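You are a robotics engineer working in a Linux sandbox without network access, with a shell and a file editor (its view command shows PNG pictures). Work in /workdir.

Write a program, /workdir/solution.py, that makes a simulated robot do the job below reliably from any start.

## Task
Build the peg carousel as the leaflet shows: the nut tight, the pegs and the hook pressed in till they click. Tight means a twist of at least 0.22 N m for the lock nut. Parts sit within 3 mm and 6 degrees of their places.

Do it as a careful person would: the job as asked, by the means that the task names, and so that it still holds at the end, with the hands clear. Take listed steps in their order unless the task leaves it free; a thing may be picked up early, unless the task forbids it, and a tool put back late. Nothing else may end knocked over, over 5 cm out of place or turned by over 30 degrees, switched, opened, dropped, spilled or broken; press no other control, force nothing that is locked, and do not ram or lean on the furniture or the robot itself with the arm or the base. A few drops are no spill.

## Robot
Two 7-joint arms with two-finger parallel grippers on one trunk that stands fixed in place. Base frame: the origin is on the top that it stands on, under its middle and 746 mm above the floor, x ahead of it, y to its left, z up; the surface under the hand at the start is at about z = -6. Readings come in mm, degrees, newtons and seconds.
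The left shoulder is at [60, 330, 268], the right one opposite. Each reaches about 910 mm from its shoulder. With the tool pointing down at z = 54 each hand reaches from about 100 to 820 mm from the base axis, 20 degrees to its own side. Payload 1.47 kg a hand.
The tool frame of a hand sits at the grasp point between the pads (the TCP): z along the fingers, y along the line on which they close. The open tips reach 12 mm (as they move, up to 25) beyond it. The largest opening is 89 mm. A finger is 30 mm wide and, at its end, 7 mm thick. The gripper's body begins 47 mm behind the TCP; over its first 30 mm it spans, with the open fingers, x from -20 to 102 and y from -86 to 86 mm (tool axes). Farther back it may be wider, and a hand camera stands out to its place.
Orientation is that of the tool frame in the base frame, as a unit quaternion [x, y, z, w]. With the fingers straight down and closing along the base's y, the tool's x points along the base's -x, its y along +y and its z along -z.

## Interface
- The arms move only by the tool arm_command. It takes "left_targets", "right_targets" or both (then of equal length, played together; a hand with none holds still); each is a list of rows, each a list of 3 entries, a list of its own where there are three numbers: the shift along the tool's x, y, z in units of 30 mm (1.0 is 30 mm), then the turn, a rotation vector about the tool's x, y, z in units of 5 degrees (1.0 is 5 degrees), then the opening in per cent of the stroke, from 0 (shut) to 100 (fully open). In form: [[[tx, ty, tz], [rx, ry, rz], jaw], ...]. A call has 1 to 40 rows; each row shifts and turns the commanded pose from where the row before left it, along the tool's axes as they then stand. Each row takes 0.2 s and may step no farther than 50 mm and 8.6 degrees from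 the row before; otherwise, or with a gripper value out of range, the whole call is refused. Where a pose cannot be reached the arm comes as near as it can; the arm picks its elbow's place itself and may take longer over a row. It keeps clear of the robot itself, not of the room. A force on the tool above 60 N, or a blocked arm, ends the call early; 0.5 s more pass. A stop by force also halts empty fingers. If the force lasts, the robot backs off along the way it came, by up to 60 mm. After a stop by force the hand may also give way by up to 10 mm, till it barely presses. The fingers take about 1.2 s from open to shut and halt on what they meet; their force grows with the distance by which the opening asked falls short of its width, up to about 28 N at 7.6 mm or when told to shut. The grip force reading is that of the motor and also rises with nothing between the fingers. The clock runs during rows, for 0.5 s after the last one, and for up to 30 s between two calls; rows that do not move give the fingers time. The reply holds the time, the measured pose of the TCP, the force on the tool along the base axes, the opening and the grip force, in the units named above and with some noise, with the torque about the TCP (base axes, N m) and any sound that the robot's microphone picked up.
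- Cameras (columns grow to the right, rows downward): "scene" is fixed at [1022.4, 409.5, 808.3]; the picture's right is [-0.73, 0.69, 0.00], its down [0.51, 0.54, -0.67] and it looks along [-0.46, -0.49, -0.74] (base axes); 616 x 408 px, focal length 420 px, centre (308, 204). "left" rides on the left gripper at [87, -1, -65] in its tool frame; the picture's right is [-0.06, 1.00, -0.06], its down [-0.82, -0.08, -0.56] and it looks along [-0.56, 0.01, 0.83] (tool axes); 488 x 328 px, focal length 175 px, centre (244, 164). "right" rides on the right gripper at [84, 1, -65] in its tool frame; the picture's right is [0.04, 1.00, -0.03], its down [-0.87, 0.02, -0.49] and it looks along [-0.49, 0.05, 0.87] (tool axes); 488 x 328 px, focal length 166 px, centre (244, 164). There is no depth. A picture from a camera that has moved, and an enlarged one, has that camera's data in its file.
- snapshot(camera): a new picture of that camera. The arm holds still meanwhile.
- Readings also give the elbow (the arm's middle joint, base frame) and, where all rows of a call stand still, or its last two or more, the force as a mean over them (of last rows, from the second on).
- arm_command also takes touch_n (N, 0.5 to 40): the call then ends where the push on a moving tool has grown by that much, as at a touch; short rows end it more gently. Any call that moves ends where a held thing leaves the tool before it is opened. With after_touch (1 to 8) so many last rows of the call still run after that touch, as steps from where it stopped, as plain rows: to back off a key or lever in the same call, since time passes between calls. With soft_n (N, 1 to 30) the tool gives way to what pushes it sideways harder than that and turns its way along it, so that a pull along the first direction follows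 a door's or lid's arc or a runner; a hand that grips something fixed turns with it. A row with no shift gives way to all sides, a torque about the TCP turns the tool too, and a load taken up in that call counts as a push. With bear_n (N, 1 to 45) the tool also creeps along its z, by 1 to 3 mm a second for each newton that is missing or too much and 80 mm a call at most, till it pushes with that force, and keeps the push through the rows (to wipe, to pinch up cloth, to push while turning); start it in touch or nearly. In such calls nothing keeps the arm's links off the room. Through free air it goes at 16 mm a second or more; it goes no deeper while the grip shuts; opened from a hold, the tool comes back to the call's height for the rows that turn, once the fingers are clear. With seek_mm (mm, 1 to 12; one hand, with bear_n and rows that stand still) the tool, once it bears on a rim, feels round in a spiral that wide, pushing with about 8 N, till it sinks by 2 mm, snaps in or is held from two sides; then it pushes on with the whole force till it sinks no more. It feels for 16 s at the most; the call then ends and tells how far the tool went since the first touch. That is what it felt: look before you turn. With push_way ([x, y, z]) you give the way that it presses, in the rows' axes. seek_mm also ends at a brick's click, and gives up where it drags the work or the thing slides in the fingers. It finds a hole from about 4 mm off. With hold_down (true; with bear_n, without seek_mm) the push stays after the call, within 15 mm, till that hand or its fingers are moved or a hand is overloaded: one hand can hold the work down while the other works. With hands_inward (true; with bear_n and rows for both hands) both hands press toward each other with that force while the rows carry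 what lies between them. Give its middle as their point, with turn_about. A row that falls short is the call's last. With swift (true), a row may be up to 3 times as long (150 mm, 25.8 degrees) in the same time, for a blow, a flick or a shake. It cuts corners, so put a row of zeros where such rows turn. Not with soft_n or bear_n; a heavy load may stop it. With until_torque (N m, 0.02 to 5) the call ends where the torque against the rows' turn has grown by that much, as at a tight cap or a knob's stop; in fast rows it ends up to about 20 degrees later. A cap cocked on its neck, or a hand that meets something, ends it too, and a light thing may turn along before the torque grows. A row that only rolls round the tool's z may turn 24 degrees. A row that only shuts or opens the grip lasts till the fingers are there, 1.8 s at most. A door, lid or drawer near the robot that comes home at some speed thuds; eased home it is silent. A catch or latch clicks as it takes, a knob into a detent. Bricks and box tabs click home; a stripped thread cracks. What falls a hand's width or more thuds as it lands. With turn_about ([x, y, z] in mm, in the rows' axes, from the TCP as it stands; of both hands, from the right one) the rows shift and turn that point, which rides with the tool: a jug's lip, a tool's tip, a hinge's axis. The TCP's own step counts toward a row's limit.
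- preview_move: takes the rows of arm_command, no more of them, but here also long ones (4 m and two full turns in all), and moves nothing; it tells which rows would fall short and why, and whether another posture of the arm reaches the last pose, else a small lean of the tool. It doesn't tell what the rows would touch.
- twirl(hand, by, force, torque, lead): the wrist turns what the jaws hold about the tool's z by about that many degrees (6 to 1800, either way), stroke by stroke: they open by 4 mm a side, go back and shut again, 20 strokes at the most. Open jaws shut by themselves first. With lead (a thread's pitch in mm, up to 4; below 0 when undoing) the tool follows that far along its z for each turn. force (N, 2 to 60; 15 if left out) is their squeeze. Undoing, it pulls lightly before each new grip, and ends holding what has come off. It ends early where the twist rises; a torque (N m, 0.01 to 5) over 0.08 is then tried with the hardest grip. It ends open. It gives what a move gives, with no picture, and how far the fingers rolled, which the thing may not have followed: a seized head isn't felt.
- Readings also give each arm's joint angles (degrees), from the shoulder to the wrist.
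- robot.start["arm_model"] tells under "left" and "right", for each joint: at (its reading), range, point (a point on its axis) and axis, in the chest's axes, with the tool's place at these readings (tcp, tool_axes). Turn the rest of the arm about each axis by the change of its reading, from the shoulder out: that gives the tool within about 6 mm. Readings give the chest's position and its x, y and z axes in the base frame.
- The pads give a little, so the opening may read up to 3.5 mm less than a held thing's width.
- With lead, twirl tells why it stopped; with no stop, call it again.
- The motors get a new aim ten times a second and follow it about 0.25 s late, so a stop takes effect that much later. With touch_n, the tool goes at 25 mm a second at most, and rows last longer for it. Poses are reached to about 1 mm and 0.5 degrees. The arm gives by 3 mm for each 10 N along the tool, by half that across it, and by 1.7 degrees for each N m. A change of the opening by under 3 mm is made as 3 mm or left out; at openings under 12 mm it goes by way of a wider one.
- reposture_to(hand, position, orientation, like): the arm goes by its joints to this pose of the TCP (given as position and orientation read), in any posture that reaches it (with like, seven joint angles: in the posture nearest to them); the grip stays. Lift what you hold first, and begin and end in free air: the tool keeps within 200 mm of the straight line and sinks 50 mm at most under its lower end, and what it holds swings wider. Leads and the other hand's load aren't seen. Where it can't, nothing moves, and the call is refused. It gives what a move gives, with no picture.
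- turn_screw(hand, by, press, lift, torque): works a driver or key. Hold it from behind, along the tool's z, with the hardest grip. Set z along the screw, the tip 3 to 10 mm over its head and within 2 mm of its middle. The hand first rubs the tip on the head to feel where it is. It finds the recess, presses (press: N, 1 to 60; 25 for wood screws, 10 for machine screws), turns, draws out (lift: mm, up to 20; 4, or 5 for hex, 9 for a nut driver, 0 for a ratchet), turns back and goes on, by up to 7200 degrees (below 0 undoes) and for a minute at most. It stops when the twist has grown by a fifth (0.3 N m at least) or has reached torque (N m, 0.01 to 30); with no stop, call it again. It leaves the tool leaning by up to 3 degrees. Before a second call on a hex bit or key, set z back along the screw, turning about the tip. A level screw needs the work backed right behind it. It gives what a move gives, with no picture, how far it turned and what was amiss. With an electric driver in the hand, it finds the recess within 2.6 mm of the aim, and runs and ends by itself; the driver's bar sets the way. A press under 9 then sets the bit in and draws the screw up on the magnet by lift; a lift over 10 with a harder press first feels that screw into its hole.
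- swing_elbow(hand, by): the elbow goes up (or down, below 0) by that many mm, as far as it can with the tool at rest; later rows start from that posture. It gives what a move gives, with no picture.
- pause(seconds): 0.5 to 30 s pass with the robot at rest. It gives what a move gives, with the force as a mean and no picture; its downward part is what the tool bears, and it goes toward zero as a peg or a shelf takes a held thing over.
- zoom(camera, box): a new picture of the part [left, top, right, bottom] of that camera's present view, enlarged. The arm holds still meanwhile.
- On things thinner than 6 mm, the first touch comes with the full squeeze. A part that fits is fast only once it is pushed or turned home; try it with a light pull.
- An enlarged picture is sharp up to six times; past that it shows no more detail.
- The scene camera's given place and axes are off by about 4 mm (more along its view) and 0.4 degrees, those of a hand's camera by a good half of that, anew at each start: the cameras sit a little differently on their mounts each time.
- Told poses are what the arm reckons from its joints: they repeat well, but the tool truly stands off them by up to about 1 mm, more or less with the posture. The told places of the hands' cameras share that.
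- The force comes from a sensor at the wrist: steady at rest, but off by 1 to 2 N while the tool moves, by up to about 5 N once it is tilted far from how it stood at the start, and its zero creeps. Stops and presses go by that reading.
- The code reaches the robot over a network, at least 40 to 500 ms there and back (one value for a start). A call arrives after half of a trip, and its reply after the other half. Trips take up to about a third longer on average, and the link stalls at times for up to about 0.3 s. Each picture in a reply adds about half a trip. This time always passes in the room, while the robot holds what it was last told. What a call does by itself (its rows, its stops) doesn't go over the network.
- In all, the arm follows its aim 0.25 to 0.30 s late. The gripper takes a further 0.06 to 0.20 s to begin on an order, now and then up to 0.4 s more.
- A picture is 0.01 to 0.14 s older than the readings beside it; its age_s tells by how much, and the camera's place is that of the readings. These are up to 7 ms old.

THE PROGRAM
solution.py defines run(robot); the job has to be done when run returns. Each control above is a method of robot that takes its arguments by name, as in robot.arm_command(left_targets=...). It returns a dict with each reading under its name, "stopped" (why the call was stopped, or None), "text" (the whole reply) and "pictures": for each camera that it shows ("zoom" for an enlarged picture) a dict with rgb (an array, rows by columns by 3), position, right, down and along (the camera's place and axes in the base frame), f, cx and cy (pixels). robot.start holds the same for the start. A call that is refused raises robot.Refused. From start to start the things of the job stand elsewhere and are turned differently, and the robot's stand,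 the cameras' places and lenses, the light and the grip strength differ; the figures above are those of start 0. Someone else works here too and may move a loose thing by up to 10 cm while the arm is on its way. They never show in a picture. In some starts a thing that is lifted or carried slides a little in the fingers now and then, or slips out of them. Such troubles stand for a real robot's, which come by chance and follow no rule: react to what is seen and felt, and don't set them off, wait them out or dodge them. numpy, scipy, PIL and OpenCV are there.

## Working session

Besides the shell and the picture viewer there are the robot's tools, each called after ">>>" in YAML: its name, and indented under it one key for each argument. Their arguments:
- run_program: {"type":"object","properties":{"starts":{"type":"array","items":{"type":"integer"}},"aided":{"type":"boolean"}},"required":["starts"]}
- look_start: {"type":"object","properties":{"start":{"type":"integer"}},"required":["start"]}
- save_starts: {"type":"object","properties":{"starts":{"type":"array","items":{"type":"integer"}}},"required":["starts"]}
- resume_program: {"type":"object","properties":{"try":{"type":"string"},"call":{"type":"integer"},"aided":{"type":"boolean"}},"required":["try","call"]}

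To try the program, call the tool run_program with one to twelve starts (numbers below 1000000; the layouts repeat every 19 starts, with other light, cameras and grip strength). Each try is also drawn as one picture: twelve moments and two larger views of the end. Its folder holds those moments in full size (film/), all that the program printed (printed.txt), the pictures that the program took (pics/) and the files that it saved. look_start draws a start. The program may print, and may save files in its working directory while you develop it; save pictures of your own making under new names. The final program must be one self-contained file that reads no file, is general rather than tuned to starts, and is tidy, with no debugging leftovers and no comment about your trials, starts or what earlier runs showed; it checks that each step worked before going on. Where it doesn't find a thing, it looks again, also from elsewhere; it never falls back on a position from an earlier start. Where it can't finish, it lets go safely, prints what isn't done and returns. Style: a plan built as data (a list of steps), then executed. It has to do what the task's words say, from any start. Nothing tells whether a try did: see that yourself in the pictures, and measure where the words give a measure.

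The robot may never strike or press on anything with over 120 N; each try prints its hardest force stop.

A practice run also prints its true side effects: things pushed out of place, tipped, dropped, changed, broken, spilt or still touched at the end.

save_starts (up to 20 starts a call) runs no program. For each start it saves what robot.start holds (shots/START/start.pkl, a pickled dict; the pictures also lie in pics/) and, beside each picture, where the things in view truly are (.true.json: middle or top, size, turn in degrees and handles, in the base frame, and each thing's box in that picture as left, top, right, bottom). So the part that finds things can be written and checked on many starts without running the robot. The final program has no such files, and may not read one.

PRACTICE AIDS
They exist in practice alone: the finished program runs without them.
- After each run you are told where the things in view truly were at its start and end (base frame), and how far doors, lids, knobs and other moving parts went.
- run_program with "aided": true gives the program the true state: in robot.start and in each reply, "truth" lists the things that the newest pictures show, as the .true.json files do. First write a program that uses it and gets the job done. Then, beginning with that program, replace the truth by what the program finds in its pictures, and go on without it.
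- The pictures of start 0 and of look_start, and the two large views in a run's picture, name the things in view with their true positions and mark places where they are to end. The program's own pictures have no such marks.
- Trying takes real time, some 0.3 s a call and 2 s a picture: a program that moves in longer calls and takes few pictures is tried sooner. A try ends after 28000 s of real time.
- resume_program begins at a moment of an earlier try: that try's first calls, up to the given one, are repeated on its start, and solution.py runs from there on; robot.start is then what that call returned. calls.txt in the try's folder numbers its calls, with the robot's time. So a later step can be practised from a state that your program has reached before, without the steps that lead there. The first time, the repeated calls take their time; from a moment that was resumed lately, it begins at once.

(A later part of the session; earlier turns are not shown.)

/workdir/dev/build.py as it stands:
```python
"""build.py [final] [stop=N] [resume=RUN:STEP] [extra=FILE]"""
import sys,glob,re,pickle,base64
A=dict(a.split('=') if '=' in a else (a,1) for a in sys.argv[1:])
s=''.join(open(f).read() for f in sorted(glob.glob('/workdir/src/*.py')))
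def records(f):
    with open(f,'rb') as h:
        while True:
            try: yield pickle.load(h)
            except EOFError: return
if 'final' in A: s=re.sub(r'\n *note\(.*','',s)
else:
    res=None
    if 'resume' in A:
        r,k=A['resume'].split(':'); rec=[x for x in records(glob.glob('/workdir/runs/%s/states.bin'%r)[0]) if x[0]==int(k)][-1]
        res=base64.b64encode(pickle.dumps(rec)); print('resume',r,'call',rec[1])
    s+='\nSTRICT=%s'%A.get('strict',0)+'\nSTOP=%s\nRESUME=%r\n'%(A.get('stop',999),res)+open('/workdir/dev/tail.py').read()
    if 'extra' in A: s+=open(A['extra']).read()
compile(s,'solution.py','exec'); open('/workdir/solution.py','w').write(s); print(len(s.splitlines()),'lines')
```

>>> run_program:
  starts: [134,132,106,111,139,141]
  aided: true

```text
start 134: the program ran to its end; ended at 826 s after 451 calls; force stops 0; side effects: none; picture: runs/032_start134/film.png
truly, at the start (base frame, mm): carousel arm middle [586.0, -306.0, 19.0], turned 86.0 degrees; carousel arm middle [686.0, -115.0, 1.0], turned 109.0 degrees; carousel arm middle [544.0, -245.0, 17.0], turned 81.0 degrees; carousel arm middle [503.0, -238.0, 17.0], turned 81.0 degrees; carousel arm middle [555.0, -136.0, 7.0], turned 16.0 degrees; carousel arm middle [420.0, -225.0, 17.0], turned 81.0 degrees; hanging peg middle [628.0, 193.0, 41.0], turned 174.0 degrees; hanging peg middle [553.0, 303.0, 41.0], turned 66.0 degrees; hanging peg middle [492.0, 216.0, 41.0], turned -50.0 degrees; hanging peg middle [669.0, 217.0, 10.0], turned 2.0 degrees; hanging peg middle [771.0, 280.0, -2.0], turned 179.0 degrees; hanging peg middle [499.0, 168.0, 10.0], turned 177.0 degrees; hanging peg middle [467.0, 315.0, 5.0], turned -176.0 degrees;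 hanging peg middle [538.0, 208.0, 41.0], turned 22.0 degrees; hanging peg middle [695.0, 273.0, 10.0], turned 83.0 degrees; hanging peg middle [598.0, 296.0, 41.0], turned -159.0 degrees
truly, at the end (base frame, mm): carousel arm middle [503.0, 44.0, 59.0], turned 145.0 degrees; carousel arm middle [629.0, 31.0, 59.0], turned 24.0 degrees; carousel arm middle [551.0, -70.0, 59.0], turned -100.0 degrees; carousel arm middle [622.0, -40.0, 59.0], turned -34.0 degrees; carousel arm middle [568.0, 74.0, 59.0], turned 86.0 degrees; carousel arm middle [497.0, -31.0, 59.0], turned -153.0 degrees; hanging peg middle [629.0, 194.0, 41.0], turned 174.0 degrees; hanging peg middle [553.0, 303.0, 41.0], turned 66.0 degrees; hanging peg middle [492.0, 216.0, 41.0], turned -50.0 degrees; hanging peg middle [670.0, 217.0, 10.0], turned 2.0 degrees; hanging peg middle [771.0, 280.0, -2.0], turned 179.0 degrees; hanging peg middle [499.0, 168.0, 10.0], turned 177.0 degrees; hanging peg middle [467.0, 315.0, 5.0], turned -176.0 degrees; hanging peg middle [538.0, 208.0, 41.0], turned 22.0 degrees; hanging peg middle [695.0, 273.0, 10.0], turned 83.0 degrees; hanging peg middle [599.0, 296.0, 41.0], turned -159.0 degrees
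UNDO [0.04 -0.02 -0.10 -0.17 -0.15 -0.16 -0.16 -0.13 -0.12 -0.14 -0.17 -0.17 -0.15 -0.16 -0.16 -0.16 -0.14 -0.12 -0.12 -0.11 -0.05 -0.04 -0.05 -0.11 -
end 1372 s 451 calls

start 132: the program ran to its end; ended at 670 s after 402 calls; force stops 0; side effects: none; picture: runs/032_start132/film.png
truly, at the start (base frame, mm): carousel arm middle [649.0, -289.0, 26.0], turned 91.0 degrees; carousel arm middle [675.0, -139.0, 10.0], turned -165.0 degrees; carousel arm middle [578.0, -239.0, 26.0], turned -114.0 degrees; carousel arm middle [469.0, -195.0, 16.0], turned 170.0 degrees; carousel arm middle [481.0, -293.0, 26.0], turned 91.0 degrees; carousel arm middle [439.0, -294.0, 26.0], turned 91.0 degrees; hanging peg middle [430.0, 201.0, 50.0], turned 24.0 degrees; hanging peg middle [475.0, 249.0, 50.0], turned -62.0 degrees; hanging peg middle [521.0, 250.0, 50.0], turned -170.0 degrees; hanging peg middle [522.0, 154.0, 50.0], turned 0.0 degrees; hanging peg middle [567.0, 251.0, 50.0], turned -145.0 degrees; hanging peg middle [604.0, 217.0, 19.0], turned 124.0 degrees; hanging peg middle [477.0, 153.0, 50.0], turned 25.0 degrees; hanging peg middle [600.0, 252.0, 19.0], turned -108.0 degrees; hanging peg middle [365.0, 124.0, 7.0], turned -2.0 degrees; hanging peg middle [429.0, 249.0, 50.0], turned 22.0 degrees
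truly, at the end (base frame, mm): carousel arm middle [538.0, -117.0, 68.0], turned -91.0 degrees; carousel arm middle [533.0, 28.0, 68.0], turned 95.0 degrees; carousel arm middle [473.0, -13.0, 68.0], turned 154.0 degrees; carousel arm middle [599.0, -5.0, 68.0], turned 34.0 degrees; carousel arm middle [603.0, -77.0, 68.0], turned -25.0 degrees; carousel arm middle [478.0, -86.0, 68.0], turned -145.0 degrees; hanging peg middle [430.0, 201.0, 50.0], turned 24.0 degrees; hanging peg middle [475.0, 250.0, 50.0], turned -62.0 degrees; hanging peg middle [521.0, 251.0, 50.0], turned -170.0 degrees; hanging peg middle [523.0, 155.0, 50.0], turned 0.0 degrees; hanging peg middle [567.0, 251.0, 50.0], turned -145.0 degrees; hanging peg middle [605.0, 217.0, 19.0], turned 124.0 degrees; hanging peg middle [477.0, 154.0, 50.0], turned 25.0 degrees; hanging peg middle [600.0, 252.0, 19.0], turned -108.0 degrees; hanging peg middle [365.0, 124.0, 7.0], turned -2.0 degrees; hanging peg middle [429.0, 249.0, 50.0], turned 22.0 degrees
UNDO [0.00 -0.08 -0.11 -0.09 -0.10 -0.11 -0.10 -0.11 -0.10 -0.06 -0.04 -0.04 -0.06 -0.13 -0.16 -0.21 -0.23 -0.24 -0.21 -0.22 -0.17 -0.15 -0.12 -0.12 -
end 1233 s 402 calls

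start 106: the program ran to its end; ended at 775 s after 448 calls; force stops 0; side effects: none; picture: runs/032_start106/film.png
truly, at the start (base frame, mm): carousel arm middle [537.0, -374.0, 26.0], turned 57.0 degrees; carousel arm middle [516.0, -523.0, 4.0], turned -19.0 degrees; carousel arm middle [481.0, -362.0, 26.0], turned 76.0 degrees; carousel arm middle [635.0, -208.0, 10.0], turned 42.0 degrees; carousel arm middle [383.0, -421.0, 26.0], turned 77.0 degrees; carousel arm middle [337.0, -354.0, 25.0], turned 59.0 degrees; hanging peg middle [419.0, 94.0, 13.0], turned -152.0 degrees; hanging peg middle [562.0, 134.0, 50.0], turned 172.0 degrees; hanging peg middle [496.0, 51.0, 50.0], turned 161.0 degrees; hanging peg middle [507.0, 97.0, 50.0], turned -123.0 degrees; hanging peg middle [451.0, 61.0, 50.0], turned 165.0 degrees; hanging peg middle [692.0, 105.0, 19.0], turned -13.0 degrees; hanging peg middle [473.0, 154.0, 50.0], turned 28.0 degrees; hanging peg middle [607.0, 124.0, 50.0], turned -125.0 degrees; hanging peg middle [518.0, 144.0, 50.0], turned 100.0 degrees; hanging peg middle [541.0, 40.0, 50.0], turned 11.0 degrees
truly, at the end (base frame, mm): carousel arm middle [441.0, -184.0, 68.0], turned -157.0 degrees; carousel arm middle [575.0, -130.0, 68.0], turned 23.0 degrees; carousel arm middle [492.0, -228.0, 68.0], turned -104.0 degrees; carousel arm middle [517.0, -85.0, 68.0], turned 84.0 degrees; carousel arm middle [565.0, -201.0, 68.0], turned -37.0 degrees; carousel arm middle [450.0, -112.0, 68.0], turned 143.0 degrees; hanging peg middle [392.0, 27.0, 7.0], turned -175.0 degrees; hanging peg middle [563.0, 134.0, 50.0], turned 172.0 degrees; hanging peg middle [496.0, 51.0, 50.0], turned 161.0 degrees;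 hanging peg middle [507.0, 97.0, 50.0], turned -123.0 degrees; hanging peg middle [451.0, 61.0, 50.0], turned 165.0 degrees; hanging peg middle [693.0, 105.0, 19.0], turned -13.0 degrees; hanging peg middle [473.0, 154.0, 50.0], turned 28.0 degrees; hanging peg middle [607.0, 124.0, 50.0], turned -125.0 degrees; hanging peg middle [518.0, 144.0, 50.0], turned 100.0 degrees; hanging peg middle [541.0, 40.0, 50.0], turned 11.0 degrees
UNDO [0.00 -0.10 -0.12 -0.14 -0.13 -0.16 -0.12 -0.14 -0.19 -0.16 -0.18 -0.17 -0.16 -0.16 -0.13 -0.06 -0.07 -0.08 -0.13 -0.18 -0.25 -0.27 -0.25 -0.24 -
end 1320 s 448 calls

start 111: the program ran to its end; ended at 625 s after 371 calls; force stops 0; side effects: none; picture: runs/032_start111/film.png
truly, at the start (base frame, mm): carousel arm middle [550.0, -342.0, 22.0], turned 85.0 degrees; carousel arm middle [508.0, -338.0, 22.0], turned 85.0 degrees; carousel arm middle [466.0, -334.0, 22.0], turned 85.0 degrees; carousel arm middle [506.0, -436.0, 8.0], turned 6.0 degrees; carousel arm middle [400.0, -221.0, 12.0], turned -32.0 degrees; carousel arm middle [341.0, -322.0, 22.0], turned 85.0 degrees; hanging peg middle [388.0, 170.0, 46.0], turned -78.0 degrees; hanging peg middle [484.0, 209.0, 46.0], turned 121.0 degrees; hanging peg middle [429.0, 118.0, 46.0], turned 87.0 degrees; hanging peg middle [479.0, 161.0, 46.0], turned 169.0 degrees; hanging peg middle [600.0, 111.0, 15.0], turned -118.0 degrees; hanging peg middle [623.0, 175.0, 15.0], turned 98.0 degrees; hanging peg middle [392.0, 218.0, 46.0], turned -179.0 degrees; hanging peg middle [525.0, 63.0, 15.0], turned -9.0 degrees; hanging peg middle [438.0, 213.0, 46.0], turned 157.0 degrees; hanging peg middle [434.0, 166.0, 46.0], turned 168.0 degrees
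truly, at the end (base frame, mm): carousel arm middle [461.0, -159.0, 64.0], turned -96.0 degrees; carousel arm middle [530.0, -124.0, 64.0], turned -30.0 degrees; carousel arm middle [404.0, -122.0, 64.0], turned -150.0 degrees; carousel arm middle [469.0, -14.0, 64.0], turned 90.0 degrees; carousel arm middle [405.0, -49.0, 64.0], turned 150.0 degrees; carousel arm middle [531.0, -51.0, 64.0], turned 30.0 degrees; hanging peg middle [388.0, 170.0, 46.0], turned -78.0 degrees; hanging peg middle [484.0, 209.0, 46.0], turned 121.0 degrees; hanging peg middle [429.0, 118.0, 46.0], turned 87.0 degrees; hanging peg middle [479.0, 161.0, 46.0], turned 169.0 degrees; hanging peg middle [600.0, 111.0, 15.0], turned -118.0 degrees; hanging peg middle [623.0, 175.0, 15.0], turned 98.0 degrees; hanging peg middle [392.0, 218.0, 46.0], turned -179.0 degrees; hanging peg middle [525.0, 63.0, 15.0], turned -9.0 degrees; hanging peg middle [438.0, 213.0, 46.0], turned 157.0 degrees; hanging peg middle [434.0, 166.0, 46.0], turned 168.0 degrees
UNDO [-0.01 -0.09 -0.10 -0.12 -0.12 -0.11 -0.12 -0.13 -0.16 -0.20 -0.18 -0.19 -0.12 -0.11 -0.15 -0.18 -0.24 -0.28 -0.23 -0.24 -0.20 -0.18 -0.15 -0.14 
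end 1004 s 371 calls

start 139: the program ran to its end; ended at 862 s after 535 calls; force stops 0; side effects: none; picture: runs/032_start139/film.png
truly, at the start (base frame, mm): carousel arm middle [552.0, -433.0, 18.0], turned 68.0 degrees; carousel arm middle [505.0, -371.0, 20.0], turned 75.0 degrees; carousel arm middle [508.0, -249.0, 10.0], turned 163.0 degrees; carousel arm middle [301.0, -436.0, 5.0], turned 10.0 degrees; carousel arm middle [415.0, -418.0, 19.0], turned 2.0 degrees; carousel arm middle [398.0, -205.0, 10.0], turned 98.0 degrees; hanging peg middle [469.0, 150.0, 44.0], turned 68.0 degrees; hanging peg middle [591.0, 68.0, 44.0], turned -111.0 degrees; hanging peg middle [526.0, 184.0, 44.0], turned 24.0 degrees; hanging peg middle [482.0, 196.0, 44.0], turned 74.0 degrees; hanging peg middle [615.0, 161.0, 44.0], turned 134.0 degrees; hanging peg middle [659.0, 69.0, 13.0], turned -124.0 degrees; hanging peg middle [546.0, 80.0, 44.0], turned 139.0 degrees; hanging peg middle [502.0, 91.0, 44.0], turned -155.0 degrees; hanging peg middle [569.0, 30.0, 13.0], turned 165.0 degrees; hanging peg middle [600.0, 117.0, 13.0], turned 112.0 degrees
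truly, at the end (base frame, mm): carousel arm middle [452.0, -71.0, 62.0], turned 141.0 degrees; carousel arm middle [491.0, -188.0, 62.0], turned -105.0 degrees; carousel arm middle [564.0, -163.0, 62.0], turned -39.0 degrees; carousel arm middle [519.0, -45.0, 62.0], turned 81.0 degrees; carousel arm middle [576.0, -92.0, 62.0], turned 21.0 degrees; carousel arm middle [439.0, -142.0, 62.0], turned -159.0 degrees; hanging peg middle [470.0, 149.0, 44.0], turned 68.0 degrees; hanging peg middle [591.0, 68.0, 44.0], turned -111.0 degrees; hanging peg middle [526.0, 184.0, 44.0], turned 24.0 degrees; hanging peg middle [482.0, 196.0, 44.0], turned 74.0 degrees; hanging peg middle [615.0, 161.0, 44.0], turned 134.0 degrees; hanging peg middle [635.0, -19.0, 13.0], turned -170.0 degrees; hanging peg middle [546.0, 80.0, 44.0], turned 139.0 degrees; hanging peg middle [502.0, 91.0, 44.0], turned -155.0 degrees; hanging peg middle [569.0, 30.0, 13.0], turned 165.0 degrees; hanging peg middle [639.0, 115.0, 13.0], turned 144.0 degrees
UNDO [0.01 -0.06 -0.16 -0.14 -0.17 -0.18 -0.25 -0.27 -0.39 -0.44 -0.46 -0.42 -0.39 -0.37 -0.35 -0.34 -0.31 -0.27 -0.26 -0.22 -0.20 -0.19 -0.17 -0.14 -
end 1284 s 535 calls

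start 141: the program ran to its end; ended at 514 s after 353 calls; force stops 0; side effects: none; picture: runs/032_start141/film.png
truly, at the start (base frame, mm): carousel arm middle [608.0, -309.0, 26.0], turned -103.0 degrees; carousel arm middle [566.0, -280.0, 26.0], turned 85.0 degrees; carousel arm middle [525.0, -276.0, 26.0], turned 85.0 degrees; carousel arm middle [483.0, -272.0, 26.0], turned 85.0 degrees; carousel arm middle [468.0, -163.0, 16.0], turned -9.0 degrees; carousel arm middle [407.0, -249.0, 26.0], turned 67.0 degrees; hanging peg middle [417.0, 216.0, 19.0], turned -88.0 degrees; hanging peg middle [643.0, 170.0, 19.0], turned 134.0 degrees; hanging peg middle [578.0, 167.0, 51.0], turned 156.0 degrees; hanging peg middle [491.0, 223.0, 51.0], turned 111.0 degrees; hanging peg middle [587.0, 263.0, 51.0], turned 8.0 degrees; hanging peg middle [582.0, 215.0, 51.0], turned 147.0 degrees; hanging peg middle [449.0, 275.0, 51.0], turned 17.0 degrees; hanging peg middle [532.0, 171.0, 51.0], turned -116.0 degrees; hanging peg middle [441.0, 180.0, 51.0], turned 149.0 degrees; hanging peg middle [633.0, 212.0, 19.0], turned 11.0 degrees
truly, at the end (base frame, mm): carousel arm middle [589.0, 7.0, 68.0], turned 30.0 degrees; carousel arm middle [520.0, -101.0, 68.0], turned -96.0 degrees; carousel arm middle [589.0, -65.0, 68.0], turned -29.0 degrees; carousel arm middle [463.0, -65.0, 68.0], turned -149.0 degrees; carousel arm middle [527.0, 45.0, 68.0], turned 90.0 degrees; carousel arm middle [463.0, 9.0, 68.0], turned 150.0 degrees; hanging peg middle [417.0, 216.0, 19.0], turned -88.0 degrees; hanging peg middle [643.0, 170.0, 19.0], turned 134.0 degrees; hanging peg middle [578.0, 167.0, 51.0], turned 156.0 degrees; hanging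 peg middle [491.0, 223.0, 51.0], turned 111.0 degrees; hanging peg middle [587.0, 263.0, 51.0], turned 8.0 degrees; hanging peg middle [582.0, 215.0, 51.0], turned 147.0 degrees; hanging peg middle [449.0, 275.0, 51.0], turned 17.0 degrees; hanging peg middle [532.0, 171.0, 51.0], turned -116.0 degrees; hanging peg middle [441.0, 180.0, 51.0], turned 149.0 degrees; hanging peg middle [633.0, 212.0, 19.0], turned 11.0 degrees
UNDO [0.01 -0.08 -0.14 -0.12 -0.13 -0.14 -0.16 -0.17 -0.24 -0.26 -0.24 -0.23 -0.20 -0.21 -0.18 -0.17 -0.15 -0.14 -0.13 -0.11 -0.08 -0.08 -0.07 -0.05 -
end 809 s 353 calls
```

```bash
cd /workdir; for d in runs/032_*; do echo == $d; grep -E "wrench|TROUBLE|UNDO|FAILED|leant" $d/log.txt | grep -v "is built" | cut -c1-220; done; grep -E "stroke " runs/032_start134/log.txt | cut -c1-100;  grep -E "stroke " runs/031_start134/log.txt | tail -2| cut -c1-100; grep "^0" tmp/mock.out | cut -c1-330
```

```text
== runs/032_start106
 145   78   TROUBLE set in arm 1: the arm has to be taken anew
 482  270   TROUBLE free what lies under the rack: the yellow peg had to be raked out first
1205  401   wrench [0.00 0.00 0.06 0.15 0.23 0.25 0.28 0.28 0.28 0.27 0.26 0.23 0.21 0.19 0.16 0.08 0.07 0.19 0.27 0.31 0.35 0.39 0.41 0.44]
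1309  442 UNDO [0.00 -0.10 -0.12 -0.14 -0.13 -0.16 -0.12 -0.14 -0.19 -0.16 -0.18 -0.17 -0.16 -0.16 -0.13 -0.06 -0.07 -0.08 -0.13 -0.18 -0.25 -0.27 -0.25 -0.24 -0.23]
== runs/032_start111
 874  327   wrench [0.00 0.00 0.00 0.01 0.20 0.10 0.12 0.16 0.18 0.22 0.27 0.29 0.30 0.32 0.40 0.48 0.43]
 991  365 UNDO [-0.01 -0.09 -0.10 -0.12 -0.12 -0.11 -0.12 -0.13 -0.16 -0.20 -0.18 -0.19 -0.12 -0.11 -0.15 -0.18 -0.24 -0.28 -0.23 -0.24 -0.20 -0.18 -0.15 -0.14 -0.12]
== runs/032_start132
 404  216   TROUBLE free what lies under the rack: the yellow peg is no longer where it was seen
1126  355   wrench [0.00 0.00 0.02 0.03 0.00 0.14 0.16 0.20 0.12 0.12 0.15 0.20 0.22 0.27 0.28 0.31 0.35 0.40 0.48 0.52]
1224  396 UNDO [0.00 -0.08 -0.11 -0.09 -0.10 -0.11 -0.10 -0.11 -0.10 -0.06 -0.04 -0.04 -0.06 -0.13 -0.16 -0.21 -0.23 -0.24 -0.21 -0.22 -0.17 -0.15 -0.12 -0.12 -0.10]
== runs/032_start134
 343  167   TROUBLE set in arm 5: the arm has to be taken anew
1032  356   wrench [0.00 0.00 0.00 0.12 0.09 0.06 0.03 0.05 0.15 0.16 0.21 0.23 0.26 0.27 0.34 0.37 0.44 0.38 0.37 0.32 0.30 0.28 0.26 0.23 0.21 0.20 0.18 0.16 0.14 0.13]
1164  388   wrench [0.00 0.00 0.11 0.34 0.39 0.41 0.38 0.36 0.34 0.32 0.30 0.28 0.27 0.25 0.24 0.20 0.20 0.17 0.14 0.14 0.11 0.09 0.05 0.05 0.22 0.30 0.36 0.46 0.38 0.36]
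1227  405   wrench [0.00 0.00 0.01 0.05 0.02 0.03 0.13 0.14 0.17 0.25 0.29 0.35 0.41 0.44]
1359  445 UNDO [0.04 -0.02 -0.10 -0.17 -0.15 -0.16 -0.16 -0.13 -0.12 -0.14 -0.17 -0.17 -0.15 -0.16 -0.16 -0.16 -0.14 -0.12 -0.12 -0.11 -0.05 -0.04 -0.05 -0.11 -0.18]
== runs/032_start139
 414  249   TROUBLE set in arm 6: the arm had to be raked out first
 435  262   TROUBLE set in arm 6: the arm has to be taken anew
 663  330   TROUBLE free what lies under the rack: a yellow peg lay in the way of the red peg
 762  368   TROUBLE free what lies under the rack: the red peg had to be raked out first
1172  488   wrench [0.00 0.00 0.02 0.16 0.19 0.23 0.25 0.27 0.31 0.34 0.37 0.39 0.42 0.44]
1275  529 UNDO [0.01 -0.06 -0.16 -0.14 -0.17 -0.18 -0.25 -0.27 -0.39 -0.44 -0.46 -0.42 -0.39 -0.37 -0.35 -0.34 -0.31 -0.27 -0.26 -0.22 -0.20 -0.19 -0.17 -0.14 -0.13]
== runs/032_start141
 700  307   wrench [0.00 0.00 0.01 0.16 0.20 0.20 0.24 0.28 0.31 0.34 0.40 0.43]
 800  347 UNDO [0.01 -0.08 -0.14 -0.12 -0.13 -0.14 -0.16 -0.17 -0.24 -0.26 -0.24 -0.23 -0.20 -0.21 -0.18 -0.17 -0.15 -0.14 -0.13 -0.11 -0.08 -0.08 -0.07 -0.05 -0.05]
 571  283   stroke 2064.00 15.33 [-0.70 0.10 0.60]
 609  289   stroke 1824.00 14.63 [-0.60 0.20 0.60]
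 640  294   stroke 1584.00 13.13 [-0.70 0.20 0.40]
 673  299   stroke 1344.00 12.03 [-0.90 0.10 0.30]
 704  304   stroke 1104.00 10.23 [-1.00 0.10 0.50]
 736  308   stroke 864.00 9.63 [-0.80 0.10 0.50]
 770  314   stroke 624.00 8.83 [-0.70 0.10 0.60]
 805  318   stroke 384.00 8.33 [-0.70 0.10 0.50]
 855  323   stroke 144.00 7.73 [-0.80 0.20 0.60]
1032  356   stroke -96.00 7.13 [-1.70 0.00 0.40]
1164  388   stroke -336.00 7.13 [-3.10 0.50 0.90]
1227  405   stroke -576.00 7.23 [-3.10 0.50 0.60]
 945  326   stroke -96.00 7.63 [-0.40 0.00 0.30]
 981  331   stroke -336.00 7.33 [0.40 -0.30 0.40]
029_start102 41s 390 set hook on: no hook is to be seen | FAIL [] | press hook in: (Kind(name='hook', colour='blue', count=1, shape=<lib.Shape object at 0x7f6d2f4f98d0>, bulk=<lib.Shape object at 0x7f6d2f4f98d0>, anchor=(0, 0, 12), stances=[array([[1., 0., 0., 0.],
031_start129 46s 447 
031_start130 94s 465 
031_start132 63s 493 yellow 6: a red lay in way of yellow | red 1: red has to be taken anew
031_start133 50s 473 arm 3: arm has to be taken anew | yellow 2: yellow has to be taken anew
031_start134 67s 529 arm 5: arm has to be taken anew | yellow 2: yellow has to be taken anew | yellow 6: a red lay in way of yellow
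031_start135 60s 489 red 1: red has to be taken anew | red 6: a hook lay in way of red | red 6: red has to be taken anew
029_start101 180s 538 arm 6: arm had to be raked out first | free what lies under rack: a yellow lay in way of red | free what lies under rack: red had to be raked out first | red 1: red has to be taken anew
029_start106 92s 526 arm 1: arm has to be taken anew | free what lies under rack: yellow had to be raked out first | yellow 1: yellow has to be taken anew | red 1: red has to be taken anew
029_start110 49s 445 
029_start111 56s 466 
027_start83 56s 458 red 6: a hook lay in way of red | red 6: red has to be taken anew
027_start86 55s 458 yellow 6: a hook lay in way of yellow | yellow 6: yellow has to be taken anew | red 2: red has to be taken anew
027_start88 63s 486 yellow 5: a hook lay in way of yellow | yellow 5: yellow has to be taken anew
027_start71 63s 517 arm 6: arm has to be taken anew | yellow 2: yellow has to be taken anew | red 2: red has to be taken anew
027_start63 421s 479 free what lies under rack: fingers cannot get at red | FAIL [] | red 1: red has to be taken anew | red 6: fingers cannot get at red | FAIL [[258.0, -37.0, -37.0]] | press in red 6: (Kind(name='red', colour='red', count=6, shape=<lib.Shape object at 0x7f6d2f4f9780>, bulk=<lib.Shape object at 0x7f6d2f4f96a0>, 
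```

```bash
cd /workdir; python dev/build.py final && python tmp/lint.py && cp solution.py tmp/final_033.py && grep -nE "note\(|traceback|pickle|open\(['\"]" solution.py | head; sleep 120; grep "^020" tmp/mock.out | cut -c1-330
```

```text
2173 lines
```

>>> run_program:
  starts: [148,149,150,151,152,153,154,155,156,157]

```text
start 148: the program ran to its end; ended at 1652 s after 1045 calls; force stops 0; side effects: none; picture: runs/033_start148/film.png
truly, at the start (base frame, mm): carousel arm middle [676.0, -148.0, 21.0], turned -92.0 degrees; carousel arm middle [609.0, -141.0, 22.0], turned 118.0 degrees; carousel arm middle [647.0, -37.0, 8.0], turned 42.0 degrees; carousel arm middle [540.0, -177.0, 22.0], turned 105.0 degrees; carousel arm middle [485.0, -171.0, 21.0], turned 92.0 degrees; carousel arm middle [459.0, -236.0, 22.0], turned 107.0 degrees; hanging peg middle [344.0, 233.0, 47.0], turned -22.0 degrees; hanging peg middle [376.0, 291.0, 47.0], turned -52.0 degrees; hanging peg middle [364.0, 337.0, 47.0], turned -31.0 degrees; hanging peg middle [433.0, 257.0, 47.0], turned 111.0 degrees; hanging peg middle [477.0, 269.0, 47.0], turned 106.0 degrees; hanging peg middle [548.0, 296.0, 16.0], turned -42.0 degrees; hanging peg middle [319.0, 326.0, 47.0], turned -114.0 degrees; hanging peg middle [332.0, 279.0, 47.0], turned -120.0 degrees; hanging peg middle [388.0, 245.0, 47.0], turned 85.0 degrees; hanging peg middle [529.0, 252.0, 15.0], turned 161.0 degrees
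truly, at the end (base frame, mm): carousel arm middle [552.0, 115.0, 64.0], turned 41.0 degrees; carousel arm middle [566.0, 43.0, 64.0], turned -19.0 degrees; carousel arm middle [429.0, 90.0, 64.0], turned 161.0 degrees; carousel arm middle [511.0, -5.0, 64.0], turned -79.0 degrees; carousel arm middle [483.0, 138.0, 64.0], turned 102.0 degrees; carousel arm middle [443.0, 18.0, 64.0], turned -138.0 degrees; hanging peg middle [445.0, 20.0, 55.0], turned -70.0 degrees; hanging peg middle [431.0, 89.0, 55.0], turned -87.0 degrees; hanging peg middle [484.0, 135.0, 55.0], turned -93.0 degrees; hanging peg middle [550.0, 113.0, 55.0], turned 66.0 degrees; hanging peg middle [564.0, 44.0, 55.0], turned 116.0 degrees; hanging peg middle [511.0, -2.0, 55.0], turned 87.0 degrees; hanging peg middle [388.0, 104.0, 55.0], turned -179.0 degrees; hanging peg middle [585.0, 143.0, 55.0], turned -77.0 degrees; hanging peg middle [474.0, 180.0, 55.0], turned 97.0 degrees; hanging peg middle [520.0, -47.0, 55.0], turned 103.0 degrees
set in arm 3: the fingers shut to 0 mm on the arm, not 12 mm
set in arm 3: the arm is no longer where it was seen
The carousel is built.

start 149: the program ran to its end; ended at 1471 s after 966 calls; force stops 0; side effects: none; picture: runs/033_start149/film.png
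truly, at the start (base frame, mm): carousel arm middle [550.0, -342.0, 22.0], turned 85.0 degrees; carousel arm middle [508.0, -338.0, 22.0], turned 85.0 degrees; carousel arm middle [466.0, -334.0, 22.0], turned 85.0 degrees; carousel arm middle [509.0, -433.0, 8.0], turned 2.0 degrees; carousel arm middle [400.0, -221.0, 12.0], turned -32.0 degrees; carousel arm middle [341.0, -322.0, 22.0], turned 85.0 degrees; hanging peg middle [388.0, 170.0, 46.0], turned -78.0 degrees; hanging peg middle [484.0, 209.0, 46.0], turned 121.0 degrees; hanging peg middle [429.0, 118.0, 46.0], turned 87.0 degrees; hanging peg middle [479.0, 161.0, 46.0], turned 169.0 degrees; hanging peg middle [600.0, 111.0, 15.0], turned -118.0 degrees; hanging peg middle [623.0, 175.0, 15.0], turned 98.0 degrees; hanging peg middle [392.0, 218.0, 46.0], turned -179.0 degrees; hanging peg middle [525.0, 63.0, 15.0], turned -9.0 degrees; hanging peg middle [438.0, 213.0, 46.0], turned 157.0 degrees; hanging peg middle [434.0, 166.0, 46.0], turned 168.0 degrees
truly, at the end (base frame, mm): carousel arm middle [459.0, -159.0, 64.0], turned -98.0 degrees; carousel arm middle [527.0, -132.0, 64.0], turned -38.0 degrees; carousel arm middle [403.0, -114.0, 64.0], turned -158.0 degrees; carousel arm middle [480.0, -15.0, 64.0], turned 82.0 degrees; carousel arm middle [413.0, -42.0, 64.0], turned 142.0 degrees; carousel arm middle [537.0, -60.0, 64.0], turned 22.0 degrees; hanging peg middle [405.0, -113.0, 54.0], turned -141.0 degrees; hanging peg middle [415.0, -44.0, 54.0], turned 73.0 degrees; hanging peg middle [479.0, -18.0, 54.0], turned 86.0 degrees; hanging peg middle [535.0, -61.0, 54.0], turned 121.0 degrees; hanging peg middle [525.0, -130.0, 54.0], turned 68.0 degrees; hanging peg middle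 [460.0, -156.0, 54.0], turned 139.0 degrees; hanging peg middle [362.0, -131.0, 54.0], turned 103.0 degrees; hanging peg middle [454.0, -202.0, 54.0], turned -8.0 degrees; hanging peg middle [485.0, 28.0, 54.0], turned 154.0 degrees; hanging peg middle [379.0, -16.0, 54.0], turned 133.0 degrees
The carousel is built.

start 150: the program ran to its end; ended at 2285 s after 1230 calls; force stops 0; side effects: none; picture: runs/033_start150/film.png
truly, at the start (base frame, mm): carousel arm middle [610.0, -273.0, 21.0], turned 88.0 degrees; carousel arm middle [568.0, -272.0, 21.0], turned 88.0 degrees; carousel arm middle [494.0, -203.0, 16.0], turned 98.0 degrees; carousel arm middle [634.0, -163.0, 6.0], turned 28.0 degrees; carousel arm middle [438.0, -257.0, 20.0], turned 138.0 degrees; carousel arm middle [391.0, -320.0, 21.0], turned 77.0 degrees; hanging peg middle [466.0, 179.0, 45.0], turned 58.0 degrees; hanging peg middle [565.0, 222.0, 14.0], turned -73.0 degrees; hanging peg middle [516.0, 273.0, 45.0], turned 19.0 degrees; hanging peg middle [514.0, 225.0, 45.0], turned -4.0 degrees; hanging peg middle [424.0, 277.0, 45.0], turned 10.0 degrees; hanging peg middle [600.0, 174.0, 14.0], turned -120.0 degrees; hanging peg middle [562.0, 271.0, 45.0], turned -133.0 degrees; hanging peg middle [420.0, 181.0, 45.0], turned -84.0 degrees; hanging peg middle [396.0, 147.0, 14.0], turned -75.0 degrees; hanging peg middle [422.0, 229.0, 45.0], turned -1.0 degrees
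truly, at the end (base frame, mm): carousel arm middle [509.0, -95.0, 63.0], turned -96.0 degrees; carousel arm middle [575.0, -66.0, 63.0], turned -37.0 degrees; carousel arm middle [450.0, -51.0, 63.0], turned -157.0 degrees; carousel arm middle [459.0, 21.0, 63.0], turned 143.0 degrees; carousel arm middle [584.0, 6.0, 63.0], turned 23.0 degrees; carousel arm middle [526.0, 50.0, 63.0], turned 83.0 degrees; hanging peg middle [582.0, 5.0, 54.0], turned 53.0 degrees; hanging peg middle [526.0, 47.0, 54.0], turned -86.0 degrees; hanging peg middle [453.0, -50.0, 54.0], turned -46.0 degrees; hanging peg middle [573.0, -65.0, 54.0], turned -39.0 degrees; hanging peg middle [461.0, 20.0, 54.0], turned -33.0 degrees; hanging peg middle [509.0, -92.0, 54.0], turned -163.0 degrees; hanging peg middle [410.0, -68.0, 54.0], turned -168.0 degrees; hanging peg middle [624.0, 22.0, 54.0], turned -70.0 degrees; hanging peg middle [504.0, -138.0, 54.0], turned 169.0 degrees; hanging peg middle [424.0, 47.0, 54.0], turned -51.0 degrees
free what lies under the rack: the yellow peg had to be raked out first
free what lies under the rack: the yellow peg had to be raked out first
set in yellow peg 1: the yellow peg has to be taken anew
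set in yellow peg 2: the yellow peg slipped out of the fingers
set in yellow peg 6: a hook lay in the way of the yellow peg
set in red peg 2: the red peg slipped out of the fingers
The carousel is built.

start 151: the program ran to its end; ended at 1513 s after 788 calls; force stops 0; side effects: none; picture: runs/033_start151/film.png
truly, at the start (base frame, mm): carousel arm middle [649.0, -289.0, 26.0], turned 91.0 degrees; carousel arm middle [676.0, -139.0, 10.0], turned -165.0 degrees; carousel arm middle [578.0, -239.0, 26.0], turned -114.0 degrees; carousel arm middle [469.0, -195.0, 16.0], turned 170.0 degrees; carousel arm middle [481.0, -293.0, 26.0], turned 91.0 degrees; carousel arm middle [439.0, -294.0, 26.0], turned 91.0 degrees; hanging peg middle [430.0, 201.0, 50.0], turned 24.0 degrees; hanging peg middle [475.0, 249.0, 50.0], turned -62.0 degrees; hanging peg middle [521.0, 250.0, 50.0], turned -170.0 degrees; hanging peg middle [522.0, 154.0, 50.0], turned 0.0 degrees; hanging peg middle [567.0, 251.0, 50.0], turned -145.0 degrees; hanging peg middle [605.0, 217.0, 19.0], turned 123.0 degrees; hanging peg middle [477.0, 153.0, 50.0], turned 25.0 degrees; hanging peg middle [600.0, 252.0, 19.0], turned -108.0 degrees; hanging peg middle [363.0, 128.0, 7.0], turned -7.0 degrees; hanging peg middle [429.0, 249.0, 50.0], turned 22.0 degrees
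truly, at the end (base frame, mm): carousel arm middle [536.0, -118.0, 68.0], turned -92.0 degrees; carousel arm middle [480.0, -4.0, 68.0], turned 145.0 degrees; carousel arm middle [544.0, 27.0, 68.0], turned 87.0 degrees; carousel arm middle [606.0, -15.0, 68.0], turned 25.0 degrees; carousel arm middle [600.0, -86.0, 68.0], turned -33.0 degrees; carousel arm middle [475.0, -78.0, 68.0], turned -152.0 degrees; hanging peg middle [477.0, -77.0, 59.0], turned -25.0 degrees; hanging peg middle [544.0, 24.0, 59.0], turned -51.0 degrees; hanging peg middle [482.0, -6.0, 59.0], turned 169.0 degrees; hanging peg middle [603.0, -16.0, 59.0], turned -49.0 degrees; hanging peg middle [598.0, -84.0, 59.0], turned -118.0 degrees; hanging peg middle [536.0, -116.0, 59.0], turned -97.0 degrees; hanging peg middle [645.0, 4.0, 60.0], turned 34.0 degrees; hanging peg middle [637.0, -109.0, 60.0], turned -130.0 degrees; hanging peg middle [364.0, 149.0, 7.0], turned -8.0 degrees; hanging peg middle [436.0, -99.0, 60.0], turned -57.0 degrees
set in red peg 2: the red peg has to be taken anew
set in red peg 4: the red peg slipped out of the fingers
set in red peg 6: the fingers cannot get at the red peg
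set in red peg 6: the red peg had to be raked out first
set in red peg 6: the fingers cannot get at the red peg
set in red peg 6: the fingers cannot get at the red peg
set in red peg 6: the fingers cannot get at the red peg
set in red peg 6: the fingers cannot get at the red peg
set in red peg 6: the fingers cannot get at the red peg
set in red peg 6: the fingers cannot get at the red peg
set in red peg 6: the fingers cannot get at the red peg
set in red peg 6: the fingers cannot get at the red peg
set in red peg 6: the fingers cannot get at the red peg
set in red peg 6: the fingers cannot get at the red peg
set in red peg 6: the fingers cannot get at the red peg
set in red peg 6: the fingers cannot get at the red peg
set in red peg 6: the fingers cannot get at the red peg
set in red peg 6: the fingers cannot get at the red peg
set in red peg 6: the fingers cannot get at the red peg
set in red peg 6: the fingers cannot get at the red peg
set in red peg 6: the fingers cannot get at the red peg
set in red peg 6: the fingers cannot get at the red peg
Not done: set in red peg 6, press in red peg 1, press in red peg 2, press in red peg 3, press in red peg 4, press in red peg 5, press in red peg 6, set the hook on, press the hook in, straighten arm 1, straighten arm 2, straighten arm 3, straighten arm 4, straighten arm 5, straighten arm 6, take the hands away

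start 152: the program ran to its end; ended at 1620 s after 1078 calls; force stops 0; side effects: none; picture: runs/033_start152/film.png
truly, at the start (base frame, mm): carousel arm middle [629.0, -293.0, 20.0], turned 86.0 degrees; carousel arm middle [657.0, -101.0, 11.0], turned 84.0 degrees; carousel arm middle [572.0, -192.0, 19.0], turned -118.0 degrees; carousel arm middle [503.0, -284.0, 20.0], turned 86.0 degrees; carousel arm middle [374.0, -357.0, 0.0], turned 142.0 degrees; carousel arm middle [536.0, -391.0, 6.0], turned 0.0 degrees; hanging peg middle [704.0, 224.0, 8.0], turned 50.0 degrees; hanging peg middle [548.0, 208.0, 45.0], turned 79.0 degrees; hanging peg middle [635.0, 236.0, 14.0], turned -80.0 degrees; hanging peg middle [552.0, 256.0, 45.0], turned 139.0 degrees; hanging peg middle [598.0, 253.0, 45.0], turned 70.0 degrees; hanging peg middle [503.0, 212.0, 45.0], turned 83.0 degrees; hanging peg middle [506.0, 260.0, 45.0], turned -81.0 degrees; hanging peg middle [453.0, 167.0, 45.0], turned 89.0 degrees; hanging peg middle [594.0, 205.0, 45.0], turned 45.0 degrees; hanging peg middle [545.0, 161.0, 45.0], turned -171.0 degrees
truly, at the end (base frame, mm): carousel arm middle [534.0, -112.0, 62.0], turned -98.0 degrees; carousel arm middle [486.0, 5.0, 62.0], turned 142.0 degrees; carousel arm middle [477.0, -68.0, 62.0], turned -158.0 degrees; carousel arm middle [601.0, -85.0, 62.0], turned -38.0 degrees; carousel arm middle [611.0, -12.0, 62.0], turned 22.0 degrees; carousel arm middle [554.0, 32.0, 62.0], turned 82.0 degrees; hanging peg middle [534.0, -109.0, 53.0], turned -80.0 degrees; hanging peg middle [609.0, -13.0, 53.0], turned 16.0 degrees; hanging peg middle [599.0, -83.0, 53.0], turned -33.0 degrees; hanging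 peg middle [488.0, 3.0, 53.0], turned 76.0 degrees; hanging peg middle [479.0, -67.0, 53.0], turned 7.0 degrees; hanging peg middle [553.0, 29.0, 53.0], turned 50.0 degrees; hanging peg middle [560.0, 75.0, 53.0], turned -85.0 degrees; hanging peg middle [436.0, -84.0, 53.0], turned 95.0 degrees; hanging peg middle [635.0, -111.0, 53.0], turned -19.0 degrees; hanging peg middle [452.0, 31.0, 53.0], turned -175.0 degrees
set in arm 3: the arm has to be taken anew
set in yellow peg 2: the yellow peg has to be taken anew
The carousel is built.

start 153: the program ran to its end; ended at 1784 s after 1216 calls; force stops 0; side effects: none; picture: runs/033_start153/film.png
truly, at the start (base frame, mm): carousel arm middle [586.0, -306.0, 19.0], turned 86.0 degrees; carousel arm middle [686.0, -114.0, 1.0], turned 109.0 degrees; carousel arm middle [544.0, -245.0, 17.0], turned 81.0 degrees; carousel arm middle [503.0, -238.0, 17.0], turned 81.0 degrees; carousel arm middle [555.0, -136.0, 7.0], turned 16.0 degrees; carousel arm middle [420.0, -225.0, 17.0], turned 81.0 degrees; hanging peg middle [628.0, 193.0, 41.0], turned 174.0 degrees; hanging peg middle [553.0, 303.0, 41.0], turned 66.0 degrees; hanging peg middle [492.0, 216.0, 41.0], turned -50.0 degrees; hanging peg middle [670.0, 217.0, 10.0], turned 2.0 degrees; hanging peg middle [770.0, 279.0, -2.0], turned -172.0 degrees; hanging peg middle [498.0, 168.0, 10.0], turned 177.0 degrees; hanging peg middle [464.0, 316.0, 5.0], turned -167.0 degrees; hanging peg middle [538.0, 208.0, 41.0], turned 22.0 degrees; hanging peg middle [695.0, 274.0, 10.0], turned 83.0 degrees; hanging peg middle [598.0, 296.0, 41.0], turned -159.0 degrees
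truly, at the end (base frame, mm): carousel arm middle [510.0, 51.0, 59.0], turned 138.0 degrees; carousel arm middle [633.0, 24.0, 59.0], turned 18.0 degrees; carousel arm middle [549.0, -70.0, 59.0], turned -102.0 degrees; carousel arm middle [618.0, -47.0, 59.0], turned -42.0 degrees; carousel arm middle [580.0, 73.0, 59.0], turned 78.0 degrees; carousel arm middle [495.0, -21.0, 59.0], turned -161.0 degrees; hanging peg middle [631.0, 23.0, 50.0], turned 170.0 degrees; hanging peg middle [579.0, 70.0, 50.0], turned 65.0 degrees; hanging peg middle [512.0, 49.0, 50.0], turned -53.0 degrees; hanging peg middle [616.0, -45.0, 50.0], turned 144.0 degrees; hanging peg middle [549.0, -67.0, 50.0], turned 86.0 degrees; hanging peg middle [498.0, -20.0, 50.0], turned 119.0 degrees; hanging peg middle [540.0, -112.0, 50.0], turned -141.0 degrees; hanging peg middle [589.0, 115.0, 50.0], turned 19.0 degrees; hanging peg middle [650.0, -76.0, 50.0], turned 121.0 degrees; hanging peg middle [478.0, 80.0, 50.0], turned 168.0 degrees
set in arm 4: the arm has to be taken anew
set in arm 6: the arm has to be taken anew
set in yellow peg 2: the yellow peg has to be taken anew
set in yellow peg 2: the left arm was stopped: stopped (left hand): the held thing left the tool; the commanded pose is now the measured one
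set in yellow peg 2: the yellow peg slipped out of the fingers
set in yellow peg 3: the yellow peg is no longer where it was seen
set in red peg 1: the red peg has to be taken anew
straighten arm 3: the arm is not yet straight
straighten arm 3: the arm is not yet straight
The carousel is built.

start 154: the program ran to its end; ended at 1826 s after 996 calls; force stops 0; side effects: none; picture: runs/033_start154/film.png
truly, at the start (base frame, mm): carousel arm middle [563.0, -134.0, 25.0], turned -98.0 degrees; carousel arm middle [516.0, -100.0, 25.0], turned 77.0 degrees; carousel arm middle [475.0, -91.0, 25.0], turned 77.0 degrees; carousel arm middle [457.0, 9.0, 16.0], turned -20.0 degrees; carousel arm middle [393.0, -72.0, 25.0], turned 77.0 degrees; carousel arm middle [352.0, -63.0, 25.0], turned 77.0 degrees; hanging peg middle [552.0, 398.0, 50.0], turned 172.0 degrees; hanging peg middle [518.0, 455.0, 50.0], turned -153.0 degrees; hanging peg middle [452.0, 372.0, 50.0], turned 109.0 degrees; hanging peg middle [542.0, 351.0, 50.0], turned -13.0 degrees; hanging peg middle [608.0, 435.0, 50.0], turned 1.0 degrees; hanging peg middle [645.0, 338.0, 19.0], turned -134.0 degrees; hanging peg middle [449.0, 492.0, 18.0], turned 77.0 degrees; hanging peg middle [587.0, 341.0, 50.0], turned -106.0 degrees; hanging peg middle [636.0, 407.0, 19.0], turned -151.0 degrees; hanging peg middle [594.0, 306.0, 19.0], turned -128.0 degrees
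truly, at the end (base frame, mm): carousel arm middle [530.0, 223.0, 67.0], turned 74.0 degrees; carousel arm middle [491.0, 83.0, 67.0], turned -106.0 degrees; carousel arm middle [561.0, 101.0, 67.0], turned -46.0 degrees; carousel arm middle [459.0, 205.0, 67.0], turned 135.0 degrees; carousel arm middle [440.0, 135.0, 67.0], turned -166.0 degrees; carousel arm middle [581.0, 171.0, 67.0], turned 14.0 degrees; hanging peg middle [461.0, 203.0, 58.0], turned 153.0 degrees; hanging peg middle [530.0, 220.0, 58.0], turned 175.0 degrees; hanging peg middle [442.0, 136.0, 58.0], turned 105.0 degrees; hanging peg middle [579.0, 170.0, 58.0], turned -20.0 degrees; hanging peg middle [559.0, 103.0, 58.0], turned -18.0 degrees; hanging peg middle [491.0, 86.0, 58.0], turned -168.0 degrees; hanging peg middle [479.0, 41.0, 58.0], turned 136.0 degrees; hanging peg middle [398.0, 125.0, 58.0], turned -109.0 degrees; hanging peg middle [542.0, 265.0, 58.0], turned 50.0 degrees; hanging peg middle [591.0, 69.0, 58.0], turned -147.0 degrees
set in red peg 1: the red peg has to be taken anew
set in red peg 6: a hook lay in the way of the red peg
set in red peg 6: the red peg has to be taken anew
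The carousel is built.

start 155: the program ran to its end; ended at 1764 s after 1049 calls; force stops 0; side effects: none; picture: runs/033_start155/film.png
truly, at the start (base frame, mm): carousel arm middle [637.0, -276.0, 20.0], turned 98.0 degrees; carousel arm middle [563.0, -225.0, 19.0], turned -98.0 degrees; carousel arm middle [460.0, -207.0, 10.0], turned 175.0 degrees; carousel arm middle [512.0, -293.0, 20.0], turned 98.0 degrees; carousel arm middle [470.0, -299.0, 20.0], turned 98.0 degrees; carousel arm middle [452.0, -393.0, 5.0], turned -165.0 degrees; hanging peg middle [506.0, 156.0, 44.0], turned -70.0 degrees; hanging peg middle [613.0, 173.0, 8.0], turned 11.0 degrees; hanging peg middle [369.0, 137.0, 44.0], turned -157.0 degrees; hanging peg middle [460.0, 150.0, 44.0], turned 146.0 degrees; hanging peg middle [521.0, 260.0, 13.0], turned -89.0 degrees; hanging peg middle [553.0, 170.0, 13.0], turned -132.0 degrees; hanging peg middle [526.0, 210.0, 13.0], turned 178.0 degrees; hanging peg middle [362.0, 185.0, 44.0], turned 167.0 degrees; hanging peg middle [457.0, 102.0, 13.0], turned -2.0 degrees; hanging peg middle [447.0, 245.0, 44.0], turned -32.0 degrees
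truly, at the end (base frame, mm): carousel arm middle [508.0, -119.0, 62.0], turned -84.0 degrees; carousel arm middle [494.0, 26.0, 62.0], turned 95.0 degrees; carousel arm middle [559.0, -4.0, 62.0], turned 36.0 degrees; carousel arm middle [567.0, -77.0, 62.0], turned -25.0 degrees; carousel arm middle [442.0, -89.0, 62.0], turned -144.0 degrees; carousel arm middle [434.0, -16.0, 62.0], turned 155.0 degrees; hanging peg middle [557.0, -6.0, 52.0], turned -117.0 degrees; hanging peg middle [507.0, -116.0, 52.0], turned -2.0 degrees; hanging peg middle [437.0, -17.0, 53.0], turned 156.0 degrees; hanging peg middle [494.0, 23.0, 52.0], turned 113.0 degrees; hanging peg middle [444.0, -87.0, 52.0], turned -126.0 degrees; hanging peg middle [564.0, -76.0, 53.0], turned 168.0 degrees; hanging peg middle [490.0, 69.0, 52.0], turned 137.0 degrees; hanging peg middle [512.0, -162.0, 52.0], turned 132.0 degrees; hanging peg middle [606.0, -95.0, 52.0], turned -94.0 degrees; hanging peg middle [395.0, 2.0, 52.0], turned -29.0 degrees
set in red peg 2: the red peg has to be taken anew
set in red peg 4: the red peg slipped out of the fingers
set in red peg 6: a hook lay in the way of the red peg
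The carousel is built.

start 156: the program ran to its end; ended at 1802 s after 1075 calls; force stops 0; side effects: none; picture: runs/033_start156/film.png
truly, at the start (base frame, mm): carousel arm middle [645.0, -307.0, 17.0], turned -99.0 degrees; carousel arm middle [583.0, -292.0, 18.0], turned 97.0 degrees; carousel arm middle [541.0, -297.0, 18.0], turned 97.0 degrees; carousel arm middle [623.0, -115.0, 8.0], turned 100.0 degrees; carousel arm middle [459.0, -204.0, 8.0], turned -174.0 degrees; carousel arm middle [416.0, -311.0, 18.0], turned 97.0 degrees; hanging peg middle [406.0, 185.0, 42.0], turned -147.0 degrees; hanging peg middle [590.0, 192.0, 11.0], turned -98.0 degrees; hanging peg middle [412.0, 138.0, 42.0], turned 155.0 degrees; hanging peg middle [503.0, 148.0, 42.0], turned 47.0 degrees; hanging peg middle [539.0, 195.0, 11.0], turned -154.0 degrees; hanging peg middle [498.0, 196.0, 42.0], turned 71.0 degrees; hanging peg middle [575.0, 153.0, 11.0], turned -81.0 degrees; hanging peg middle [404.0, 91.0, 11.0], turned -169.0 degrees; hanging peg middle [361.0, 180.0, 42.0], turned -110.0 degrees; hanging peg middle [447.0, 238.0, 42.0], turned -34.0 degrees
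truly, at the end (base frame, mm): carousel arm middle [488.0, 18.0, 60.0], turned 95.0 degrees; carousel arm middle [499.0, -127.0, 60.0], turned -85.0 degrees; carousel arm middle [559.0, -86.0, 60.0], turned -26.0 degrees; carousel arm middle [428.0, -23.0, 60.0], turned 155.0 degrees; carousel arm middle [554.0, -13.0, 60.0], turned 34.0 degrees; carousel arm middle [434.0, -96.0, 60.0], turned -146.0 degrees; hanging peg middle [488.0, 15.0, 50.0], turned 167.0 degrees; hanging peg middle [557.0, -85.0, 50.0], turned -109.0 degrees; hanging peg middle [430.0, -25.0, 50.0], turned 138.0 degrees; hanging peg middle [436.0, -94.0, 50.0], turned 15.0 degrees; hanging peg middle [499.0, -124.0, 50.0], turned -97.0 degrees; hanging peg middle [552.0, -15.0, 50.0], turned 85.0 degrees; hanging peg middle [503.0, -170.0, 50.0], turned 4.0 degrees; hanging peg middle [598.0, -105.0, 50.0], turned 160.0 degrees; hanging peg middle [398.0, -120.0, 50.0], turned 172.0 degrees; hanging peg middle [484.0, 61.0, 50.0], turned -36.0 degrees
set in yellow peg 1: the yellow peg has to be taken anew
set in yellow peg 1: the yellow peg has to be taken anew
set in red peg 1: the red peg has to be taken anew
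The carousel is built.

start 157: the program ran to its end; ended at 1523 s after 999 calls; force stops 0; side effects: none; picture: runs/033_start157/film.png
truly, at the start (base frame, mm): carousel arm middle [640.0, -295.0, 19.0], turned 94.0 degrees; carousel arm middle [598.0, -298.0, 19.0], turned 94.0 degrees; carousel arm middle [511.0, -304.0, 9.0], turned 157.0 degrees; carousel arm middle [687.0, -385.0, -3.0], turned 9.0 degrees; carousel arm middle [617.0, -189.0, 9.0], turned -150.0 degrees; carousel arm middle [384.0, -348.0, 4.0], turned 103.0 degrees; hanging peg middle [400.0, 185.0, 43.0], turned 54.0 degrees; hanging peg middle [443.0, 236.0, 43.0], turned -131.0 degrees; hanging peg middle [569.0, 241.0, 12.0], turned 30.0 degrees; hanging peg middle [495.0, 143.0, 43.0], turned -111.0 degrees; hanging peg middle [397.0, 233.0, 43.0], turned 5.0 degrees; hanging peg middle [541.0, 146.0, 43.0], turned -20.0 degrees; hanging peg middle [534.0, 241.0, 43.0], turned -66.0 degrees; hanging peg middle [403.0, 137.0, 43.0], turned 174.0 degrees; hanging peg middle [538.0, 194.0, 43.0], turned 12.0 degrees; hanging peg middle [574.0, 181.0, 12.0], turned -168.0 degrees
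truly, at the end (base frame, mm): carousel arm middle [522.0, -129.0, 61.0], turned -89.0 degrees; carousel arm middle [585.0, -91.0, 61.0], turned -28.0 degrees; carousel arm middle [459.0, -94.0, 61.0], turned -148.0 degrees; carousel arm middle [457.0, -21.0, 61.0], turned 152.0 degrees; carousel arm middle [583.0, -17.0, 61.0], turned 32.0 degrees; carousel arm middle [519.0, 17.0, 61.0], turned 92.0 degrees; hanging peg middle [583.0, -89.0, 51.0], turned -37.0 degrees; hanging peg middle [459.0, -22.0, 51.0], turned -177.0 degrees; hanging peg middle [519.0, 14.0, 51.0], turned 21.0 degrees; hanging peg middle [580.0, -19.0, 51.0], turned -157.0 degrees; hanging peg middle [461.0, -93.0, 51.0], turned -72.0 degrees; hanging peg middle [522.0, -126.0, 51.0], turned -24.0 degrees; hanging peg middle [619.0, 6.0, 51.0], turned -97.0 degrees; hanging peg middle [419.0, -1.0, 51.0], turned 141.0 degrees; hanging peg middle [422.0, -117.0, 51.0], turned -52.0 degrees; hanging peg middle [623.0, -111.0, 51.0], turned -155.0 degrees
set in yellow peg 6: a hook lay in the way of the yellow peg
set in red peg 2: the red peg cannot be seated as it is held
The carousel is built.
```

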